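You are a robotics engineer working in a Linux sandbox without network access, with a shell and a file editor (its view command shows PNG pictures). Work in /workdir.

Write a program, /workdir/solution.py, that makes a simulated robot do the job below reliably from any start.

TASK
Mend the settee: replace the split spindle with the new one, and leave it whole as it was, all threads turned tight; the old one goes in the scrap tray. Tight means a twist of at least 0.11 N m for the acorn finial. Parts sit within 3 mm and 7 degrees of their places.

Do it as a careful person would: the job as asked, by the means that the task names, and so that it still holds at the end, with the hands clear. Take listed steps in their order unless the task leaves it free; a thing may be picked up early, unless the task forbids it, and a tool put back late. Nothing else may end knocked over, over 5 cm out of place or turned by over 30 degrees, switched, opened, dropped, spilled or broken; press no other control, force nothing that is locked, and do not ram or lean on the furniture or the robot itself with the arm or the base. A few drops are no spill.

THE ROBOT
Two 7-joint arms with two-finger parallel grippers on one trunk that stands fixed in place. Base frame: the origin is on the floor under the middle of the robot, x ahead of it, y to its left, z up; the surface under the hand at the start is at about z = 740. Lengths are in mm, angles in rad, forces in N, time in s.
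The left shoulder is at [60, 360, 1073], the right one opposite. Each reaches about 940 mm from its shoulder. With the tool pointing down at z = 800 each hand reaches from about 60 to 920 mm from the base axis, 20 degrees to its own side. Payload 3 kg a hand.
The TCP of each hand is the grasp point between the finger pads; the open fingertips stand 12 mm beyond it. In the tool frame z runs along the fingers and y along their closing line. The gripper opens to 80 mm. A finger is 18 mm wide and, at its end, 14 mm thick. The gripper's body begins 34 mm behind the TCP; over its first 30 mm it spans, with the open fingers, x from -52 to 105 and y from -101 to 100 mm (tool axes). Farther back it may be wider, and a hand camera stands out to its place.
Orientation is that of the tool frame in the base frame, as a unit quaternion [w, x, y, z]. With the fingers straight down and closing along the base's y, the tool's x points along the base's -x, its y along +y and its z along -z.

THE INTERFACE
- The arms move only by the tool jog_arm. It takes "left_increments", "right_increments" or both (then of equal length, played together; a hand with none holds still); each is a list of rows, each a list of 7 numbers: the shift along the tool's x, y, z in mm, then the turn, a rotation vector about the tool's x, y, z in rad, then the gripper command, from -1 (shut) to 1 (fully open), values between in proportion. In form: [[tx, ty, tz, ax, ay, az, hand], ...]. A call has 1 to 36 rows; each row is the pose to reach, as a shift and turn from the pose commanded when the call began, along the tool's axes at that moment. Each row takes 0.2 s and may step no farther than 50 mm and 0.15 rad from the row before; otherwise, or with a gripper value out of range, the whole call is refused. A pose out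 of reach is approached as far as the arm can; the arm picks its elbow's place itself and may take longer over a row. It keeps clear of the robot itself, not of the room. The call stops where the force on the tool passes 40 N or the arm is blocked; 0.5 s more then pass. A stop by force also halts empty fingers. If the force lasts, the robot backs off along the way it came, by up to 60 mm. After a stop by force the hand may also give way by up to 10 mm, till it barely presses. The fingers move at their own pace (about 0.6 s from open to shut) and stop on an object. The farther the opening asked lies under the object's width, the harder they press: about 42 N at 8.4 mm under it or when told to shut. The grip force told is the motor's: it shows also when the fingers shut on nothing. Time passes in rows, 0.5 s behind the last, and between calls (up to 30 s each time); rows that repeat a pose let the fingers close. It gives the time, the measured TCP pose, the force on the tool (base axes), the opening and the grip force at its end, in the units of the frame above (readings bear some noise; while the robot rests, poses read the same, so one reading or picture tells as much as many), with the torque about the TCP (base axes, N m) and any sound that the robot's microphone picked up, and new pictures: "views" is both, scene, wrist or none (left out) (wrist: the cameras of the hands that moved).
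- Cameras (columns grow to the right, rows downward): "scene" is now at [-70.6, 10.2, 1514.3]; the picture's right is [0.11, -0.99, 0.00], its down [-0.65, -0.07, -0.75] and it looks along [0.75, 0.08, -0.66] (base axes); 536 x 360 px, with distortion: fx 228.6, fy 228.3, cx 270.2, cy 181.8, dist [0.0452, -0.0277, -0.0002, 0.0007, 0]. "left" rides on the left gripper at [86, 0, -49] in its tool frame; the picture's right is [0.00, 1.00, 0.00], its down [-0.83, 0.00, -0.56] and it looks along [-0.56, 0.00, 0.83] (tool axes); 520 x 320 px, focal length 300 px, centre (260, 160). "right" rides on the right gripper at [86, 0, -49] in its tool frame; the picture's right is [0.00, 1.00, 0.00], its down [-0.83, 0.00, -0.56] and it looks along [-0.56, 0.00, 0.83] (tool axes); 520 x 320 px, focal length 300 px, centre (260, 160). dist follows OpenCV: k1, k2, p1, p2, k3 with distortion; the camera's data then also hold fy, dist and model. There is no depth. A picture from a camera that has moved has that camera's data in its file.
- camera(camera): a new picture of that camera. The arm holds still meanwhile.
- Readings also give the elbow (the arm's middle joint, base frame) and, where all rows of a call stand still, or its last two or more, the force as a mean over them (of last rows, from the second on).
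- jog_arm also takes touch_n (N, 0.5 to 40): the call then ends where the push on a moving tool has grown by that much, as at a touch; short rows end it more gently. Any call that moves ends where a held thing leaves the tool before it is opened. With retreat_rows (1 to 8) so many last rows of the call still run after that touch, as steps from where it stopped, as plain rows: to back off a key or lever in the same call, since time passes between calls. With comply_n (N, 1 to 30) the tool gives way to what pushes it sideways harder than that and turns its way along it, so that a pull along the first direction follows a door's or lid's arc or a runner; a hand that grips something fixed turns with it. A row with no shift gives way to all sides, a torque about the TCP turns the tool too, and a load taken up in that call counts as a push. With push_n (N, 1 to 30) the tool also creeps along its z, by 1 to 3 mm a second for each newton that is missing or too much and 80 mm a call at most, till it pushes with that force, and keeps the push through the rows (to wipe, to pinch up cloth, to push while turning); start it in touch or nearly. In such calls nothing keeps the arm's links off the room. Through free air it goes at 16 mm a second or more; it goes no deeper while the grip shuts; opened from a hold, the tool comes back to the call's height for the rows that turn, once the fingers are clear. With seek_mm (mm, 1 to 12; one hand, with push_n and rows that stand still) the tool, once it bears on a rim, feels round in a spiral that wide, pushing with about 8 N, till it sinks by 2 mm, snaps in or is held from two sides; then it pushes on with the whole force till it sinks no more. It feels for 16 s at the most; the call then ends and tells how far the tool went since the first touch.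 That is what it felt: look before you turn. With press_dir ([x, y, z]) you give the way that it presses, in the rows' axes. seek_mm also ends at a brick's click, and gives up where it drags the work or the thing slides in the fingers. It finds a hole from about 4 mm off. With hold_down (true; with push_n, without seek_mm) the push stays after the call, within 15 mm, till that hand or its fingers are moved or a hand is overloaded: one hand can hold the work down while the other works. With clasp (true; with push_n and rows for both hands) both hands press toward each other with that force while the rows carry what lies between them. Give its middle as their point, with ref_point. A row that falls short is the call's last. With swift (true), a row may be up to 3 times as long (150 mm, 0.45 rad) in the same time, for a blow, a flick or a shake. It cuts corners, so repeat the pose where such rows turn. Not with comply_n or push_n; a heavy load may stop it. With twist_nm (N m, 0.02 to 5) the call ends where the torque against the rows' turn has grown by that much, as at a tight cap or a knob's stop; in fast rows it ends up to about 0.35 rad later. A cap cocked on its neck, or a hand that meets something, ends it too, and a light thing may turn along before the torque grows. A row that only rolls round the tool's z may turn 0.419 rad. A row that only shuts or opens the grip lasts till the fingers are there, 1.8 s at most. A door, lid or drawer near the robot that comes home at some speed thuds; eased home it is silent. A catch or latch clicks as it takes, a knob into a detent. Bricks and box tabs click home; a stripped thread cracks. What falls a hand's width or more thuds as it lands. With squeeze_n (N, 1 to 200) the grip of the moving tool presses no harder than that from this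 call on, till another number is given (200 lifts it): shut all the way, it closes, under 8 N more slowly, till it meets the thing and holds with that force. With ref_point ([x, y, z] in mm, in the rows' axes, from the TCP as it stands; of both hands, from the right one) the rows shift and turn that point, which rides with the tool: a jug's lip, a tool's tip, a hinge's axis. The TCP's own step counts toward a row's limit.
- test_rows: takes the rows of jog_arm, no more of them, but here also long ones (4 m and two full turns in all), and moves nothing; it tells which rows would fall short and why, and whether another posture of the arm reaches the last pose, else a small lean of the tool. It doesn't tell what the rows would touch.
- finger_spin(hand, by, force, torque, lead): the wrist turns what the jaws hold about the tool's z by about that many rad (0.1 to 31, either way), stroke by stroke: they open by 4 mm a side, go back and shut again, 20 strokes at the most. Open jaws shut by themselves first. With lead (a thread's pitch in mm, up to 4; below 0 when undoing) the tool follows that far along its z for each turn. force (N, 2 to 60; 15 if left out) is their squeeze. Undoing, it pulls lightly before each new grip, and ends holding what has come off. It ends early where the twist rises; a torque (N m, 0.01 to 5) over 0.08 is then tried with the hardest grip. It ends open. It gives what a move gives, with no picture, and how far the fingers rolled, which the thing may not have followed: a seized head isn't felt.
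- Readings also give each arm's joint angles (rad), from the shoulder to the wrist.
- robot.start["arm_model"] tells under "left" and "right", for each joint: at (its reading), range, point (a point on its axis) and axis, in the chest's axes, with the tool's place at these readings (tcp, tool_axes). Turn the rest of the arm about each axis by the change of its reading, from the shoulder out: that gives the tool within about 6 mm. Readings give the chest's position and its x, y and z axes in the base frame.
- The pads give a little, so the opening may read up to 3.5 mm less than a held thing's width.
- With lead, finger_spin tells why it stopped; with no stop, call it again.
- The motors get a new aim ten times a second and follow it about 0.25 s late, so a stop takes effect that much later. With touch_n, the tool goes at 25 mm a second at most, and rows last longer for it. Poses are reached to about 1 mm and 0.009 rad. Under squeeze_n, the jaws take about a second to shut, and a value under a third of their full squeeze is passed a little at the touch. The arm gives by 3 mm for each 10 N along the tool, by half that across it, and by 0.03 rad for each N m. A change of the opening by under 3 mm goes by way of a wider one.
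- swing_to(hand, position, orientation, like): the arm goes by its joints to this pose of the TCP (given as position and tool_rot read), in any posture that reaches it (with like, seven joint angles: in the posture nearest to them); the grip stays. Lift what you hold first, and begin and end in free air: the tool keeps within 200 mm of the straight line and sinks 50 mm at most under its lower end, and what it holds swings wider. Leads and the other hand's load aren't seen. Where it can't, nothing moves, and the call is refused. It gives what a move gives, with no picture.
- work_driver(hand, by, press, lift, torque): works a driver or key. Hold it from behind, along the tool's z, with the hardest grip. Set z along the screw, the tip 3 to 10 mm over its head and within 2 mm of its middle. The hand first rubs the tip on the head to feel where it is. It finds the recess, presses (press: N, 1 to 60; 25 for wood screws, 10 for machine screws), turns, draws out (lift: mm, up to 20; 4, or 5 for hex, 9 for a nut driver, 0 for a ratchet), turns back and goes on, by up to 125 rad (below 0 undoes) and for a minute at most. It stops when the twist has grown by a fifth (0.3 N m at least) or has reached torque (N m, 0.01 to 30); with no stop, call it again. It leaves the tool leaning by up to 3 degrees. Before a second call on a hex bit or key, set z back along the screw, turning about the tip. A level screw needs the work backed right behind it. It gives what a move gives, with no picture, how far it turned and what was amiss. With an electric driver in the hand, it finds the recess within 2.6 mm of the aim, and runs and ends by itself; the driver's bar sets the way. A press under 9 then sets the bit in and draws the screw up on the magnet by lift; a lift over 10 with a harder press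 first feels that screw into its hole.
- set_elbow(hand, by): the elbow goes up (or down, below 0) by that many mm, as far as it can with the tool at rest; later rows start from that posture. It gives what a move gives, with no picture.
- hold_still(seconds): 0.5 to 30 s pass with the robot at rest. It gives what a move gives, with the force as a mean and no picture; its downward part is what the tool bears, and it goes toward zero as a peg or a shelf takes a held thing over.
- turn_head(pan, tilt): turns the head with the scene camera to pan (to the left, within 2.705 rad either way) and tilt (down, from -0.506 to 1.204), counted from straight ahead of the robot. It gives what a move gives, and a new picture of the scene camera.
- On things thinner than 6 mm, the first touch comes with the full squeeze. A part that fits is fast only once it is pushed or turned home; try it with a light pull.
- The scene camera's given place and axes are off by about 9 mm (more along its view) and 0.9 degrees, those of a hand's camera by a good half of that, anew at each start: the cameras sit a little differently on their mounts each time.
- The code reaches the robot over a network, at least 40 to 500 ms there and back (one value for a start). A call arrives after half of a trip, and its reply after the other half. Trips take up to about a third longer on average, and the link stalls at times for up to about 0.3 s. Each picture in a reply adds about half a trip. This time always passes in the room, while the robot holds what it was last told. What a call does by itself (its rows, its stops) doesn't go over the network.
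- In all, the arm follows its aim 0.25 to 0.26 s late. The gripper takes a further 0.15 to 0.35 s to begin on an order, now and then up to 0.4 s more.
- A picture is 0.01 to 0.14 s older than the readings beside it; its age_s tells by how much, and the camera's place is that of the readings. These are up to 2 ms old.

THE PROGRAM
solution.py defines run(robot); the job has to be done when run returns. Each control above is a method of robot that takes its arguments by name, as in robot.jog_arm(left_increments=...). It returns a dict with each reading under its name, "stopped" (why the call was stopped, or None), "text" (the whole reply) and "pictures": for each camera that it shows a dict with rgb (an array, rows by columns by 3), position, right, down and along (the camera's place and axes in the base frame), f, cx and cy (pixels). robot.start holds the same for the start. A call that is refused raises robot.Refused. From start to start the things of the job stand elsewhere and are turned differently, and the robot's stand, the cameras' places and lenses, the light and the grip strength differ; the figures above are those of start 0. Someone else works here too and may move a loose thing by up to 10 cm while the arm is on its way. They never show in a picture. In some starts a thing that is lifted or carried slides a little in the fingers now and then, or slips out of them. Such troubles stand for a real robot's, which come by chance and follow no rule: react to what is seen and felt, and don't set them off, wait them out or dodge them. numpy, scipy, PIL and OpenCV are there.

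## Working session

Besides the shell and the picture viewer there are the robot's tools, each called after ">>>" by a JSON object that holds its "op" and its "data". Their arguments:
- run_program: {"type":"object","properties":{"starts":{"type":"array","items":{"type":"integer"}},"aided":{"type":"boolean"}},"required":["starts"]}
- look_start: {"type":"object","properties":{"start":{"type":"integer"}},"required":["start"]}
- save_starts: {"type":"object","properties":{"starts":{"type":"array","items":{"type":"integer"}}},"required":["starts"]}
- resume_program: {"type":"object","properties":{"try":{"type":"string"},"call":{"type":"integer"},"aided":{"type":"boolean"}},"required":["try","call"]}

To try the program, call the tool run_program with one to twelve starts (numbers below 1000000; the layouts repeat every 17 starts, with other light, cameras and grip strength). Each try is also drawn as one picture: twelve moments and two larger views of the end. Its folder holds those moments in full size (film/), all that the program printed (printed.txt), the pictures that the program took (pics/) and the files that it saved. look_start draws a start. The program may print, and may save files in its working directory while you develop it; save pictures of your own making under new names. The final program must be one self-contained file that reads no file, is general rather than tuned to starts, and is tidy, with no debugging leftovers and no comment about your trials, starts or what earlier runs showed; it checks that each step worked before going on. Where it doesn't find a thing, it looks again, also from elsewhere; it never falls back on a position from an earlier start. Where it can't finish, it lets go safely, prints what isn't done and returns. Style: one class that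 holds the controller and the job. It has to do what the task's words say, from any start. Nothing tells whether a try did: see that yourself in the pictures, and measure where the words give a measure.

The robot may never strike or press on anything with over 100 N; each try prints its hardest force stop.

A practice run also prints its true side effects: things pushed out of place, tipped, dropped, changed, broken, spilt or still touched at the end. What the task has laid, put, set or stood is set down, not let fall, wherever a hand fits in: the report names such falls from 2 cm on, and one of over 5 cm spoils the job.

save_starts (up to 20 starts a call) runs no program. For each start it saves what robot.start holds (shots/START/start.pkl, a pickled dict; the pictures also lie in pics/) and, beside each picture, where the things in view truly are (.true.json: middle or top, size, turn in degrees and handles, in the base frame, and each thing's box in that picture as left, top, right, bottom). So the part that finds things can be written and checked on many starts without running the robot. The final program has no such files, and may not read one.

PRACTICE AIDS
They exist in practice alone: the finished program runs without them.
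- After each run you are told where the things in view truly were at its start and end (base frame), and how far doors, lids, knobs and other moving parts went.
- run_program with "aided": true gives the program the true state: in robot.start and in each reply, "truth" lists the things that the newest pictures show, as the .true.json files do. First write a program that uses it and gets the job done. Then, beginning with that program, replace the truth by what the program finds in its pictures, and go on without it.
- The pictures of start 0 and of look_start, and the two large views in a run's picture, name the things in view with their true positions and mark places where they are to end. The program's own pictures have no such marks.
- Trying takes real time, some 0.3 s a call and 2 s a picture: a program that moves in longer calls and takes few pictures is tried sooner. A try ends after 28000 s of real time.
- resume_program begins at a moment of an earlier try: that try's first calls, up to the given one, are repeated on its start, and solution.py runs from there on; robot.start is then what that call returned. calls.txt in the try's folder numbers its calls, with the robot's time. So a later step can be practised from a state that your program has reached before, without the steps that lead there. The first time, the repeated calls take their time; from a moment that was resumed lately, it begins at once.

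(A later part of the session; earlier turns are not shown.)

```bash
cd /workdir; cat dev/dbg.py; cat src/a_head.py src/b_geom.py src/c_model.py
```

```text
import pickle, time, traceback, os, sys
np.set_printoptions(precision=1, suppress=True, linewidth=170)
class Proxy:
    def __init__(s, r): s.r = r; s.n = 0; s.start = r.start; s.Refused = r.Refused; s.truth = None; s.pics = 0
    def __getattr__(s, k):
        f = getattr(s.r, k)
        def g(**a):
            s.n += 1
            if k == 'camera': s.pics += 1
            out = f(**a)
            if out.get('truth'): s.truth = out['truth']
            return out
        return g
class Dev(Mender):
    verbose = 1
    def __init__(s, robot):
        s.logf = open('log.txt', 'w'); s.shots = []; s.t0 = time.time()
        super().__init__(Proxy(robot))
    def log(s, *a):
        print(f"#{s.robot.n} t{s.now['time']:.0f} r{(time.time() - s.t0) / 60:.1f}", *a, file=s.logf, flush=True)
    def call(s, control, **a):
        try: st = super().call(control, **a)
        except s.robot.Refused as e: s.log('REFUSED', control, e); raise
        h = s.hand
        if st or 'out of reach' in s.now['text'] or s.verbose > 1 or 'touch_n' in a or (control == 'jog_arm' and s.opening(h) < 30):
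            s.log(control, h, s.now[h + '_position'], 'F', s.now[h + '_wrist_force'], 'T', s.now[h + '_ft_torque'], 'op', s.opening(h), f'w{s.wrist():.2f}', (st or '').replace('stopped in ', '').replace(' hand): the', '').split(';')[0][:110], [l[:200] for l in s.now['text'].split('\n') if 'out of reach' in l or l.startswith('sound')])
        if control == 'swing_to':
            d = np.abs(np.array(a['like']) - s.now[h + '_joint angles']).max()
            if d > 0.3: s.log('swing posture off', np.round(a['like'], 1), np.round(s.now[h + '_joint angles'], 1))
        return st
    def brief(s, n):
        T = s.poses[n]; r = Rotation.from_matrix(T[:3, :3]).as_rotvec()
        if n in SEATS and s.parents.get(n) == 'settee': return f"{n} d{T[:3, 3] - SEATS[n][:3, 3]} r{np.degrees(r)}"
        return f"{n} {T[:3, 3]} r{np.degrees(r)}"
    def refit(s, views, spreads, *a, **k):
        t = time.time(); f = super().refit(views, spreads, *a, **k)
        s.log(f'refit {len(views)}v {time.time() - t:.1f}s settee {match(f, "settee", "crest rail"):.2f} |', ' | '.join(f"{s.brief(n)} m{match(f, n):.2f}/{f.expected[n]}" for n in spreads))
        return f
    def search(s, views, marks, places, turns, without, count=1):
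        t = time.time(); r = super().search(views, marks, places, turns, without, count)
        if len(turns) > 1: s.log(f'search {len(views)}v {marks[0][0]} {time.time() - t:.1f}s', [(round(float(sc), 2), p[:3, 3].round().tolist()) for sc, p in r])
        return r
    def search_part(s, views, name, places, count=1):
        t = time.time(); r = super().search_part(views, name, places, count); out = []
        for sc, p in r:
            if all(norm(p[:3, 3] - o[1]) > 30 for o in out): out.append((round(float(sc), 2), p[:3, 3].round()))
        s.log(f'search_part {len(views)}v {name} {time.time() - t:.1f}s', out[:4]); return r
    def picture(s, camera=None):
        v = super().picture(camera)
        s.shots.append(dict(n=s.robot.n, view=v._replace(rgb=v.rgb.astype(np.uint8), tone=None, cues=None, blinds=[])._asdict(), tool=s.tool(s.hand), hand=s.hand, opening=s.opening(s.hand), poses=dict(s.poses), parents=dict(s.parents), truth=s.robot.truth))
        for n in s.held():
            for t in s.robot.truth or []:
                if n.split()[-1] in t['name'] and np.linalg.norm(t['centre'] - s.where(n)[:3, 3]) < 45 and 'arm' not in n:
                    s.log('TRUE in hand', t['name'], apply(inv(s.tool(s.hand)), t['centre']), 'tilt', t.get('tilt'), 'est', s.poses[n][:3, 3], 'tilt', round(float(np.degrees(np.arccos(abs(s.where(n)[2, 2])))), 1))
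        pass
        return v
    def route(s, goal):
        t = time.time(); r = super().route(goal)
        if len(r) > 1 or time.time() - t > 1: s.log(f'route {len(r)} legs {time.time() - t:.1f}s')
        return r
    def blueness(s, v, n):
        b = super().blueness(v, n); s.log('blueness', n, round(float(b), 2)); return b
    KEYS = 'aims grips hand holder table poses parents sign arm_rest bobbin finial far_finial socket first_place'.split()
    def attempt(s, text, step):
        def run():
            try: step()
            except Exception as e: s.log('TROUBLE:', repr(e), [f.name for f in traceback.extract_tb(e.__traceback__)][1:]); raise
        ok = super().attempt(text, step if step in (s.survey, s.withdraw, s.stand_down) else run); s.save(text + ('' if ok else ' FAILED')); pickle.dump(s.shots, open('shots.pkl', 'wb')); return ok
    def withdraw(s):
        s.save('TROUBLE'); super().withdraw()
    def save(s, tag):
        pickle.dump({'sheet': [p.pose for p in s.sheet], **{k: getattr(s, k) for k in s.KEYS}}, open(f'state_{s.robot.n}.pkl', 'wb')); s.log('=====', tag, 'state saved')
    def load(s, path):
        s.__dict__.update(pickle.load(open(path, 'rb'))); s.sheet = [Piece('sheet', SHEET, HIDDEN, p) for p in s.sheet]; s.robot.n = int(path.split('_')[-1][:-4]); s.aims = {h: s.tool(h) for h in HANDS}
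    def finish(s):
        pickle.dump(s.shots, open('shots.pkl', 'wb')); print('calls', s.robot.n, 'pics', s.robot.pics, 'time', s.now['time'])
"""Mend the settee: swap its split arm spindle for the new one.

One finial is eased and the other taken off.  That frees the arm rest to be lifted off the
split spindle and swung aside on its post, with the bobbin and the crest rail left in place.
The spindles are swapped, and the same steps are then taken backwards.

Parts are located by fitting a 3-D model of them to the colour edges in the hand cameras'
pictures; the same fit calibrates those cameras.  Lengths are in mm and angles in rad.
"""
from collections import Counter, namedtuple
from functools import lru_cache, partial
from itertools import chain, permutations, product

import cv2
import numpy as np
from numpy.linalg import inv, norm
from scipy import ndimage
from scipy.spatial.transform import Rotation

# ---------------------------------------------------------------------------- geometry

UP = np.array([0.0, 0.0, 1.0])
COMPASS = np.arange(16) * np.pi / 8


def unit(v):
    v = np.asarray(v, float)
    return v / norm(v, axis=-1, keepdims=True)


def wrap(angle):
    return (angle + np.pi) % (2 * np.pi) - np.pi


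def heading_of(v):
    return np.arctan2(v[1], v[0])


def turn(x=0.0, y=0.0, z=0.0):
    """The rotation matrix of a rotation vector."""
    return cv2.Rodrigues(np.array([x, y, z], float))[0]


def frame(position=(0, 0, 0), R=np.eye(3)):
    T = np.eye(4)
    T[:3, :3], T[:3, 3] = R, position
    return T


def nudge(six):
    """The pose change given by a shift and a rotation vector."""
    return frame(six[:3], turn(*six[3:]))


def change(start, end):
    """The shift and rotation vector that lead from one pose to another, in the first's axes."""
    T = inv(start) @ end
    return np.concatenate([T[:3, 3], Rotation.from_matrix(T[:3, :3]).as_rotvec()])


def apply(T, points):
    return np.asarray(points, float) @ T[:3, :3].T + T[:3, 3]


def raised(T, height):
    return frame(T[:3, 3] + height * UP, T[:3, :3])


def backed(T, distance):
    """A tool pose drawn back along its fingers."""
    return T @ frame(-distance * UP)


def tool_at(position, heading, lean=0.0):
    """A tool pose with the fingers down, leant so that they point towards the heading."""
    return frame(position, turn(z=heading) @ turn(y=np.pi - lean))


def upright_over(grasp, place, heading):
    """The tool pose that holds a thing upright at a place, with the hand on a heading."""
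    return frame(place, turn(z=heading + np.pi / 2 - heading_of(grasp[:3, 1]))) @ grasp


def descents(poses):
    """For each tool pose, the run of poses that leads straight down to it."""
    return [[raised(pose, height) for height in (60, 25, 0)] for pose in poses]


def lattice(*axes):
    return np.array(np.meshgrid(*axes, indexing="ij"), float).reshape(len(axes), -1).T


def places_around(centre, span, step):
    """Points on a level square grid."""
    offsets = np.arange(-span, span + 0.1, step)
    return centre + lattice(offsets, offsets, [0])


def ring(radius, height=0.0, count=12):
    a = np.arange(count) * 2 * np.pi / count
    return np.column_stack([radius * np.cos(a), radius * np.sin(a), np.full(count, height)])


# ---------------------------------------------------------------------------- the parts

Shape = namedtuple("Shape", "rings low high rounding holds")
Piece = namedtuple("Piece", "name shape paint pose")
BLUE, PLAIN, WARM, HIDDEN = 1, 0, -1, 9     # the first three: the sign of blue minus red


def lathe(*profile):
    """A turned shape, from (height, radius) pairs."""
    z, r = np.array(profile, float).T
    rings = np.array([ring(radius, height, 24) for height, radius in profile])
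    return Shape(rings, rings.min((0, 1)), rings.max((0, 1)), r.max(),
                 lambda P: np.hypot(P[..., 0], P[..., 1]) <= np.interp(P[..., 2], z, r))


def plank(x, y, z, cut=0.0):
    """A box over three ranges, with its upright corners cut off by so much."""
    (x0, x1), (y0, y1) = sorted(x), sorted(y)
    corners = [(x0, y0), (x1, y0), (x1, y1), (x0, y1)]
    if cut:
        corners = [(x0 + cut, y0), (x1 - cut, y0), (x1, y0 + cut), (x1, y1 - cut),
                   (x1 - cut, y1), (x0 + cut, y1), (x0, y1 - cut), (x0, y0 + cut)]
    rings = np.array([[(*corner, height) for corner in corners] for height in z], float)
    return Shape(rings, rings.min((0, 1)), rings.max((0, 1)), cut,
                 lambda P: np.minimum(P[..., 0] - x0, x1 - P[..., 0])
                 + np.minimum(P[..., 1] - y0, y1 - P[..., 1]) >= cut)


def parts(shape, paint, places=((0, 0, 0),), R=np.eye(3)):
    return [(shape, paint, frame(place, R)) for place in places]


def spindle(paint):
    body = lathe((-23, 7.5), (-19.2, 7.5), (-15.8, 6), (-6, 9.5), (6, 9.5), (15.8, 6),
                 (19.2, 7.5), (23, 7.5))
    return (parts(body, paint) + parts(lathe((-34, 2.6), (-32.5, 4), (-23, 4)), WARM)
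            + parts(lathe((23, 4), (32.5, 4), (34, 2.6)), WARM))


# The settee's origin lies under the middle of its seat; x runs to its right, y to its back.
SIDES = {"left": -1, "right": 1}
SEAT_TOP, TENON, PITCH = 84, 11, 1.25
LEG = lathe((0, 6), (40, 10.7), (51, 7.4), (57.5, 9.7), (68, 9.7))
STUB = lathe((0, 8.3), (3.6, 8.3), (7, 6.4), (14, 10.6), (21.5, 11), (39, 6.4), (42.5, 8.4),
             (46, 8.4))
ROD = lathe((0, 5.9), (4, 5.9), (8, 4.8), (39, 7.9), (69, 7.9), (100, 4.8), (104, 5.9), (108, 5.9))
BOBBIN = lathe((0, 9), (3.7, 9), (7.5, 6.9), (18.4, 9.9), (31.6, 9.9), (42.5, 6.9), (46.3, 9),
               (50, 9))
FINIAL = lathe((-20, 10.5), (-16, 10.5), (-12.4, 8.6), (-7.5, 14), (4.3, 14), (15, 3))
FINIAL_TILTS = (0, np.pi / 2, 2.36)     # it can rest on its foot, its belly or its cone
PARTS = {
    "settee": parts(plank((-122, 122), (-56, 56), (68, SEAT_TOP)), BLUE)
    + parts(LEG, BLUE, lattice([-100, 100], [-42, 42], [0]))
    + parts(lathe((-42, 3.9), (42, 3.9)), BLUE, lattice([-100, 100], [0], [36]), turn(x=np.pi / 2))
    + parts(lathe((-100, 3.9), (100, 3.9)), BLUE, [(0, 0, 36)], turn(y=np.pi / 2))
    + parts(ROD, BLUE, lattice([-63, -21, 21, 63], [40], [SEAT_TOP]))
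    + parts(STUB, BLUE, lattice([-105, 105], [40], [SEAT_TOP]))
    + parts(lathe((130, 4), (222, 4)), PLAIN, lattice([-105, 105], [40], [0])),
    "crest rail": parts(plank((-127, 127), (-11, 11), (-11, 11)), BLUE),
    "split spindle": spindle(PLAIN),
    "new spindle": spindle(BLUE),
    "scrap tray": parts(plank((-65, 65), (-2, 2), (0, 26)), HIDDEN, lattice([0], [-48, 48], [0]))
    + parts(plank((-2, 2), (-50, 50), (0, 26)), HIDDEN, lattice([-63, 63], [0], [0])),
}
SEATS = {"crest rail": frame((0, 40, 203))}     # where each part sits on the whole settee
for word, sign in SIDES.items():
    for kind, made_of, y, z in (
            ("spindle", spindle(BLUE), -40, 107),
            ("arm rest", parts(plank((-13, 13), (-96, 16), (-6, 6), 7), BLUE), 40, 136),
            ("bobbin", parts(BOBBIN, WARM), 40, 142),
            ("finial", parts(FINIAL, WARM), 40, 234)):
        PARTS[f"{word} {kind}"] = made_of
        SEATS[f"{word} {kind}"] = frame((105 * sign, y, z))

# Marks are groups of (cue, weight, points): what a thing's pictures should show, and where.
SETTEE_MARKS = (
    ("blue", 1.0, np.vstack([lattice([-100, -35, 35, 100], [-40, 25], [80]),
                             lattice([-110, -55, 0, 55, 110], [40], [203]),
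                             lattice([-63, -21, 21, 63], [40], [140]),
                             lattice([-105, 105], [-35, 10], [136])])),
    ("yellow", 0.8, lattice([-105, 105], [40], [167, 230])),
    ("blue", -0.5, np.vstack([lattice([-150, 150], [-40, 40], [76]),
                              lattice([-70, 70], [-85, 85], [76])])))
TRAY_RIM = np.vstack([lattice(np.linspace(-50, 50, 6), [-45, 45], [18]),
                      lattice([-60, 60], np.linspace(-35, 35, 5), [18])])
TRAY_MARKS = (("dark", 1.0, TRAY_RIM), ("dark", -0.5, TRAY_RIM[::2] * (1.4, 1.5, 0)),
              ("dark", -0.4, lattice([-25, 25], [-10, 10], [4])))
SHEET, SHEET_LEAN = plank((0, 150), (-240, 240), (-100, 310)), frame(R=turn(y=0.52))
SHEET_FOOT = lattice([0], np.linspace(-195, 195, 14), [0])
SHEET_MARKS = (("paper", 0.7, apply(SHEET_LEAN, SHEET_FOOT + 8 * UP)),
               ("paper", 0.3, apply(SHEET_LEAN, lattice([0], [-200, -100, 0, 100, 200], [60, 140, 220]))),
               ("paper", -0.8, SHEET_FOOT - (9, 0, 0)), ("paper", -0.2, lattice([5], [-230, 230], [0])))
SPOT_MARKS = (("bare", 1.0, np.vstack([ring(12, count=4), ring(35, count=10), ring(60, count=16)])),)
SPINDLE_CORE = np.vstack([lattice([0], [0], [-20, -11, 11, 20]), ring(6, count=4)])
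SPINDLE_HALO = np.vstack([ring(17, -15, 6), ring(17, 15, 6), lattice([0], [0], [-42, 42])])
SPINDLE_TIPS = lattice([0], [0], [-31, -27, 27, 31])
NEW_MARKS = (("blue", 1.0, SPINDLE_CORE), ("blue", -0.7, SPINDLE_HALO), ("wood", 0.3, SPINDLE_TIPS))
SPLIT_MARKS = (("wood", 1.0, SPINDLE_TIPS), ("wood", -0.7, SPINDLE_HALO),
               ("blue", -0.5, SPINDLE_CORE), ("dark", 0.3, SPINDLE_CORE))
FINIAL_MARKS = (("yellow", 1.0, np.vstack([ring(8, -18, 4), ring(11, -2, 6), [(0, 0, 11)]])),
                ("yellow", -0.7, np.vstack([ring(20, -2, 8), ring(13, 14, 4), ring(6, -26, 3)])))
MARKS = {"new spindle": NEW_MARKS, "split spindle": SPLIT_MARKS,
         "left finial": FINIAL_MARKS, "right finial": FINIAL_MARKS}
```

```bash
cd /workdir; cat src/d_vision.py src/e_arm.py
```

```text
# ---------------------------------------------------------------------------- pictures

View = namedtuple("View", "camera rgb tone cues pose focal centre dist blinds")


def colour_cues(rgb):
    """Maps, from 0 to 1, of what is blue, yellow, bare wood, paper, a dark line or plain table."""
    rgb = cv2.GaussianBlur(rgb, (0, 0), 0.7) + 8
    greyish = np.ptp(rgb, axis=2) < 0.3 * rgb.max(2)
    cast = np.median(unit(rgb[greyish]), axis=0) if greyish.any() else np.ones(3)
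    red, green, blue = np.moveaxis(rgb / cast, 2, 0)
    chroma = (blue - red) / (blue + red)
    light = rgb.mean(2)
    bright = np.log(light / np.median(light))
    shade = 1 - light / cv2.morphologyEx(light, cv2.MORPH_CLOSE, np.ones((17, 17)))
    cues = {"blue": (chroma - 0.07) / 0.09,
            "yellow": np.minimum(-chroma - 0.25, (green - blue) / (green + blue) - 0.17) / 0.1,
            "wood": (-chroma - 0.08) / 0.12,
            "paper": np.minimum(bright / 0.5, 2 - np.abs(chroma) / 0.08),
            "dark": shade / 0.5,
            "bare": 2 - np.max([np.abs(chroma) / 0.06, shade / 0.12, np.abs(bright) / 0.45], axis=0)}
    return {name: np.clip(cue, 0, 1).astype(np.float32) for name, cue in cues.items()}


def make_view(camera, picture, blinds=()):
    """A picture with its camera's data; blinds are pieces that block the sight."""
    rgb = picture["rgb"].astype(np.float32)
    axes = np.column_stack([picture["right"], picture["down"], picture["along"]])
    return View(camera, rgb, rgb[..., 2] - rgb[..., 0], colour_cues(rgb),
                frame(picture["position"], Rotation.from_matrix(axes).as_matrix()),
                np.array([picture["f"], picture.get("fy", picture["f"])]),
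                np.array([picture["cx"], picture["cy"]]) - 0.5,
                np.array(picture.get("dist", np.zeros(5)), float), list(blinds))


def project(view, points):
    """The pixels of points; those behind the camera fall far outside the picture."""
    local = (np.asarray(points, float) - view.pose[:3, 3]) @ view.pose[:3, :3]
    flat = local[..., :2] / np.maximum(local[..., 2:], 1e-3)
    if view.dist.any():
        r2 = np.minimum((flat ** 2).sum(-1, keepdims=True), 2.5)
        flat = flat * (1 + view.dist[0] * r2 + view.dist[1] * r2 ** 2 + view.dist[4] * r2 ** 3)
    return flat * view.focal + view.centre


def rays(view, pixels):
    """The directions in which pixels look."""
    flat = (np.asarray(pixels, float).reshape(-1, 2) - view.centre) / view.focal
    if view.dist.any():
        flat = cv2.undistortPoints(flat[:, None], np.eye(3), view.dist)[:, 0]
    return np.column_stack([flat, np.ones(len(flat))]) @ view.pose[:3, :3].T


def in_picture(view, pixels, border=0):
    rows, columns = view.tone.shape
    return ((pixels >= border) & (pixels <= np.array([columns, rows]) - 1 - border)).all(-1)


def sample(image, pixels):
    return ndimage.map_coordinates(image, [pixels[..., 1], pixels[..., 0]], order=1, mode="nearest")


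def first_hits(eye, ways, pieces):
    """For each ray, the number of the piece that it meets first (or -1), and how far along."""
    which, depth = np.full(len(ways), -1), np.full(len(ways), np.inf)
    for number, piece in enumerate(pieces):
        R = piece.pose[:3, :3]
        local = ways @ R + 1e-12
        start = np.broadcast_to((eye - piece.pose[:3, 3]) @ R, local.shape)
        a, b = (piece.shape.low - start) / local, (piece.shape.high - start) / local
        enter, leave = np.minimum(a, b).max(1), np.maximum(a, b).min(1)
        near = np.flatnonzero((enter < leave) & (enter > 0) & (enter < depth))
        along = enter[near, None] + (leave - enter)[near, None] * np.linspace(0, 1, 20)
        inside = piece.shape.holds(start[near, None] + along[..., None] * local[near, None])
        met = np.where(inside, along, np.inf).min(1)
        nearer = met < depth[near]
        which[near[nearer]], depth[near[nearer]] = number, met[nearer]
    return which, depth


@lru_cache(None)
def body_of(name):
    return vertices([Piece(name, *part) for part in PARTS[name]])


def right_way_up(name, grasp):
    """A grasp on a part; the end of a spindle that is nearer the fingertips counts as its foot."""
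    return frame(R=turn(x=np.pi)) @ grasp if "spindle" in name and grasp[2, 2] > 0 else grasp


def attitudes(name):
    """How a turned part can rest on a level surface: the height of its origin, and its turn."""
    tilts, headings = (FINIAL_TILTS, COMPASS) if "finial" in name else ((0, np.pi / 2), COMPASS[:8])
    turns = [np.eye(3)] + [turn(z=a) @ turn(y=tilt) for tilt, a in product(tilts[1:], headings)]
    return [(-(body_of(name) @ R[2]).min(), R) for R in turns]


def touchdowns(name, grasp, ways):
    """Tool poses, one for each (heading, lean), in which a held part touches down on the origin."""
    poses = [tool_at((0, 0, 0), *way) for way in ways]
    bodies = [apply(pose @ inv(grasp), body_of(name)) for pose in poses]
    return np.array([frame(-np.append(body.mean(0)[:2], body[:, 2].min())) @ pose
                     for pose, body in zip(poses, bodies)])


def vertices(pieces):
    return np.vstack([apply(piece.pose, piece.shape.rings.reshape(-1, 3)) for piece in pieces])


def covered(view, pieces):
    """A mask of the pixels that the pieces and the view's blinds cover, with a small margin."""
    mask = np.zeros(view.tone.shape, np.uint8)
    for piece in list(pieces) + view.blinds:
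        corners = vertices([piece])
        if ((corners - view.pose[:3, 3]) @ view.pose[:3, 2]).min() > 1:
            hull = cv2.convexHull(np.clip(project(view, corners), -9e3, 9e3).astype(np.int32))
            cv2.fillConvexPoly(mask, hull, 1)
    return cv2.dilate(mask, np.ones((9, 9))) > 0


def sweep(views, marks, places, turns, known=()):
    """The best score of the marks at each place, and the turn that gives it.

    Pixels covered by the known pieces have no say.
    """
    sums = np.zeros((2, len(marks), len(turns), len(places)), np.float32)
    for view in views:
        free = np.pad(~covered(view, known), 1)
        for m, (cue, _, points) in enumerate(marks):
            maps = np.array([np.pad(view.cues[cue], 1) * free, free])
            for t, R in enumerate(turns):
                pixels = project(view, places + (points @ R.T)[:, None]) + 1.5
                column, row = np.clip(pixels, 0, np.array(free.shape[::-1]) - 1).astype(int).T
                sums[:, m, t] += maps[:, row, column].mean(2)
    scores = np.tensordot([weight for _, weight, _ in marks], sums[0] / (sums[1] + 0.3), 1)
    return scores.max(0), np.array(turns)[scores.argmax(0)]


def peaks(views, marks, places, turns, known=(), count=1):
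    """The best scores of a sweep, well apart from each other, each with its pose."""
    scores, best_turns = sweep(views, marks, places, turns, known)
    found = []
    for _ in range(count):
        k = scores.argmax()
        found.append((scores[k], frame(places[k], best_turns[k])))
        scores[norm(places - places[k], axis=1) < 50] = -np.inf
    return found


def rim_edges(piece, eye):
    """The mesh edges that lie on a piece's outline, as pairs of vertex numbers."""
    rings = piece.shape.rings
    eye = (eye - piece.pose[:3, 3]) @ piece.pose[:3, :3]
    normals = np.cross(np.roll(rings, -1, 1)[:-1] - rings[:-1], rings[1:] - rings[:-1])
    faces = np.vstack([eye[2] < rings[:1, :, 2], ((eye - rings[:-1]) * normals).sum(-1) > 0,
                       eye[2] > rings[-1:, :, 2]])
    number = np.arange(rings[..., 0].size).reshape(rings.shape[:2])
    around = faces[:-1] != faces[1:]
    upward = (faces != np.roll(faces, 1, 1))[1:-1]
    return np.vstack([np.column_stack([number[around], np.roll(number, -1, 1)[around]]),
                      np.column_stack([number[:-1][upward], number[1:][upward]])])


def outline(view, pieces, spacing=2.5):
    """Points on the model's visible colour edges.

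    Each has its mesh edge, its share along that, its pixel, the outward normal there,
    the number of its piece, and the sign of the step in tone from outside to inside.
    """
    eye = view.pose[:3, 3]
    starts = np.cumsum([0] + [piece.shape.rings[..., 0].size for piece in pieces])
    found = [rim_edges(piece, eye) + start for piece, start in zip(pieces, starts)]
    edges = np.vstack(found)
    owner = np.repeat(np.arange(len(pieces)), [len(part) for part in found])
    corners = vertices(pieces)
    span = np.diff(project(view, corners[edges]), axis=1)[:, 0]
    total = np.cumsum(np.minimum(norm(span, axis=1), 900))
    marks = np.arange(spacing / 2, total[-1], spacing)
    k = np.searchsorted(total, marks)
    share = ((total[k] - marks) / np.diff(total, prepend=0)[k])[:, None]
    pixels = project(view, corners[edges[k, 0]] * share + corners[edges[k, 1]] * (1 - share))
    keep = in_picture(view, pixels, 4)
    k, share, pixels = k[keep], share[keep], pixels[keep]
    normals = unit(span[k]) @ [[0, 1], [-1, 0]]
    beside = pixels + np.array([-3.0, -0.8, 0.8, 3.0])[:, None, None] * normals
    scene = list(pieces) + view.blinds
    hits = first_hits(eye, rays(view, beside), scene)[0].reshape(4, -1)
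    flip = hits[1] != owner[k]
    normals[flip], hits[:, flip] = -normals[flip], hits[::-1, flip]
    paint = np.array([piece.paint for piece in scene] + [PLAIN])[hits]
    keep = ((hits[1] == owner[k]) & (paint[1] != paint[2]) & (paint != HIDDEN).all(0)
            & (paint[0] == paint[1]) & (paint[2] == paint[3]))
    return (edges[k][keep], share[keep], pixels[keep], normals[keep], owner[k][keep],
            np.sign(paint[1] - paint[2])[keep])


def edge_offsets(view, pixels, normals, signs, reach):
    """How far out along each normal the expected step in tone lies, and how strong it is."""
    steps = np.arange(-reach - 3, reach + 3.1, 0.5)
    line = pixels[:, None] + steps[:, None] * normals[:, None]
    across = (normals @ [[0, 1], [-1, 0]])[:, None]
    tone = sum(sample(view.tone, line + side * across) for side in (-1, 0, 1)) / 3
    slope = -2 * signs[:, None] * ndimage.gaussian_filter1d(tone, 1.6, axis=1, order=1)
    merit = slope * np.exp(-0.5 * (steps / reach) ** 2)
    k = merit[:, 6:-6].argmax(1) + 6
    before, peak, after = (slope[np.arange(len(k)), k + side] for side in (-1, 0, 1))
    nudge = np.clip(0.5 * (before - after) / np.minimum(before - 2 * peak + after, -1e-6), -1, 1)
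    real = peak + 0.05 * np.abs(peak) >= np.maximum(before, after)
    return steps[k] + 0.5 * nudge, np.where(real, peak, 0)


Fit = namedtuple("Fit", "x found expected")


def fit_model(build, spread, reaches):
    """Find the numbers x, each within about its spread of 0, for which the model matches.

    build(x) gives the pieces and the views.  The result counts, for each name of a piece,
    the outline points that were expected and those that were found.
    """
    def misfits(x):
        pieces, views = build(x)
        corners, out = vertices(pieces), []
        for view, (edges, share, normals, seen) in zip(views, matches):
            points = corners[edges[:, 0]] * share + corners[edges[:, 1]] * (1 - share)
            out.append(((project(view, points) - seen) * normals).sum(1))
        return np.concatenate(out)

    x = np.zeros(len(spread))
    for reach in reaches:
        (pieces, views), matches, strengths, names = build(x), [], [], []
        for view in views:
            edges, share, pixels, normals, owner, signs = outline(view, pieces)
            offset, strength = edge_offsets(view, pixels, normals, signs, reach)
            matches.append((edges, share, normals, pixels + offset[:, None] * normals))
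            strengths.extend(strength)
            names.extend(pieces[number].name for number in owner)
        trust = np.clip((np.array(strengths) - 2.5) / 8, 0, 1)
        for _ in range(3):
            miss = misfits(x)
            slopes = np.column_stack([misfits(x + 0.01 * step) - miss
                                      for step in np.diag(spread)]) / 0.01
            weight = trust / (1 + (miss / (0.3 * reach)) ** 2) / (0.5 * reach) ** 2
            x = x - spread * np.linalg.solve((slopes.T * weight) @ slopes + np.eye(len(x)),
                                             slopes.T @ (weight * miss) + x / spread)
    good = (np.array(strengths) > 3.5) & (np.abs(misfits(x)) < 1.5)
    return Fit(x, Counter(name for name, found in zip(names, good) if found), Counter(names))


def match(fit, *names):
    """The share of the named things' outline that was found."""
    return sum(fit.found[name] for name in names) / (sum(fit.expected[name] for name in names) + 5)


# ---------------------------------------------------------------------------- the arms

HANDS = ("left", "right")
CAMERA_AT, CAMERA_DIP = np.array([86.0, 0.0, -49.0]), 0.9725    # the dip with the fingers down
PALM = np.vstack([lattice([-14, 14], np.linspace(-89, 89, 11), [-48, -70, -91], [14]),
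                  lattice([-39], [-6, 6], [-52, -72], [13]),
                  lattice([0], [-62, 62], [-128], [34]),
                  [(90, 0, -58, 24), (55, 0, -65, 20), (0, 0, -135, 50), (0, 0, -210, 55)]])
FINGER = np.array([(-3, 7, 5, 7), (3, 7, 5, 7), (0, 9, -6, 10), (0, 12, -17, 12), (0, 14, -28, 13)])
HAND_BULK = (plank((-12, 12), (-55, 55), (-34, 12)), plank((-52, 112), (-30, 30), (-110, -34)),
             plank((-30, 30), (-103, 103), (-165, -34)), lathe((-330, 65), (-100, 65)))
HAND_SWEEP = lathe((-300, 120), (12, 120))      # the room that a hand needs to roll in


def other_hand(hand):
    return HANDS[hand == "left"]


def hand_balls(opening):
    """Balls (x, y, z, radius) that cover a hand, in its tool frame."""
    finger = FINGER + (0, opening / 2, 0, 0)
    return np.vstack([PALM, finger, finger * (1, -1, 1, 1)])


def balls_of(pieces):
    """Balls that cover turned pieces."""
    return np.array([(*apply(piece.pose, (0, 0, z)), r) for piece in pieces
                     for r, _, z in piece.shape.rings[:, 0]]).reshape(-1, 4)


def gaps(centres, radii, pieces):
    """How far each ball stays from the nearest piece."""
    nearest = np.full(centres.shape[:-1], np.inf)
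    for piece in pieces:
        low, high, rounding = piece.shape.low, piece.shape.high, piece.shape.rounding
        out = np.abs(apply(inv(piece.pose), centres) - (low + high) / 2) - (high - low) / 2
        aside = norm(np.maximum(out[..., :2] + rounding, 0), axis=-1) - rounding
        nearest = np.minimum(nearest, np.hypot(np.maximum(aside, 0), np.maximum(out[..., 2], 0)))
    return nearest - radii


def hand_gaps(poses, opening, pieces):
    """How far a hand stays from some pieces, in each of some tool poses."""
    balls = hand_balls(opening)
    return np.array([gaps(apply(pose, balls[:, :3]), balls[:, 3], pieces).min() for pose in poses])


def hand_pieces(pose):
    return [Piece("hand", shape, HIDDEN, pose) for shape in HAND_BULK]


def viewpoint(target, distance, heading, dip):
    """The tool pose whose camera looks at a point along a heading, so far below the horizon."""
    along = turn(z=heading) @ (np.cos(dip), 0, -np.sin(dip))
    return tool_at(target - distance * along, heading, CAMERA_DIP - dip) @ frame(-CAMERA_AT)


def rolls(angle, lead, grip):
    """Rows that roll the tool about its z and go along it by the lead with each turn."""
    return [[0, 0, lead * a / (2 * np.pi), 0, 0, a, grip]
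            for a in np.linspace(0, angle, int(abs(angle) / 0.415) + 2)[1:]]


def forward(model, q):
    """Joint points, joint axes and tool poses for a batch of joint angles (chest frame)."""
    R, t = np.tile(np.eye(3), (len(q), 1, 1)), np.zeros((len(q), 3))
    points, axes = [], []
    for j, (point, axis) in enumerate(zip(np.array(model["point"]), unit(model["axis"]))):
        points.append(R @ point + t)
        axes.append(R @ axis)
        R = R @ Rotation.from_rotvec(np.outer(q[:, j] - model["at"][j], axis)).as_matrix()
        t = points[-1] - R @ point
    tools = np.tile(np.eye(4), (len(q), 1, 1))
    tools[:, :3, :3], tools[:, :3, 3] = R @ np.array(model["tool_axes"]).T, R @ model["tcp"] + t
    return np.stack(points, 1), np.stack(axes, 1), tools


def inverse(model, poses):
    """Elbow-up joint angles for a batch of tool poses (chest frame), and their ease.

    The ease is the angle left to the nearest limit or singular posture; -1 out of reach.
    """
    low, high = np.array(model["range"]).T
    bearing = heading_of((poses[:, :3, 3] - model["point"][0]).T)
    heading = heading_of(poses[:, :2, 1].T) - np.pi / 2
    sense, middle = np.sign(model["axis"][0][2]), (low[6] + high[6]) / 2
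    q = np.tile([0.0, 0.2, 0.0, 1.7, 0.0, 1.2, 0.0], (len(poses), 1))
    q[:, 0], q[:, 6] = bearing * sense, middle + wrap((bearing - heading) * sense - middle)
    for step in range(36):
        points, axes, tools = forward(model, q)
        twist = Rotation.from_matrix(poses[:, :3, :3] @ tools[:, :3, :3].transpose(0, 2, 1))
        error = np.hstack([(poses - tools)[:, :3, 3] / 400, twist.as_rotvec()])
        J = np.concatenate([np.cross(axes, tools[:, None, :3, 3] - points) / 400, axes], 2)
        solver = J @ inv(J.transpose(0, 2, 1) @ J + 1e-3 * np.eye(6))
        pull = -q * [0.0, 0.0, 0.5, 0.0, 0.08, 0.0, 0.0] * (step < 28)
        move = pull + np.einsum("nji,ni->nj", solver, error - np.einsum("nji,nj->ni", J, pull))
        q = np.clip(q + np.clip(move, -0.3, 0.3), low + 0.05, high - 0.05)
    low[3], high[3], low[5] = 0.5, 2.88, 0.12
    ease = np.minimum(q - low, high - q).min(1)
    return q, np.where(norm(error, axis=1) < 3e-3, ease, -1)
```

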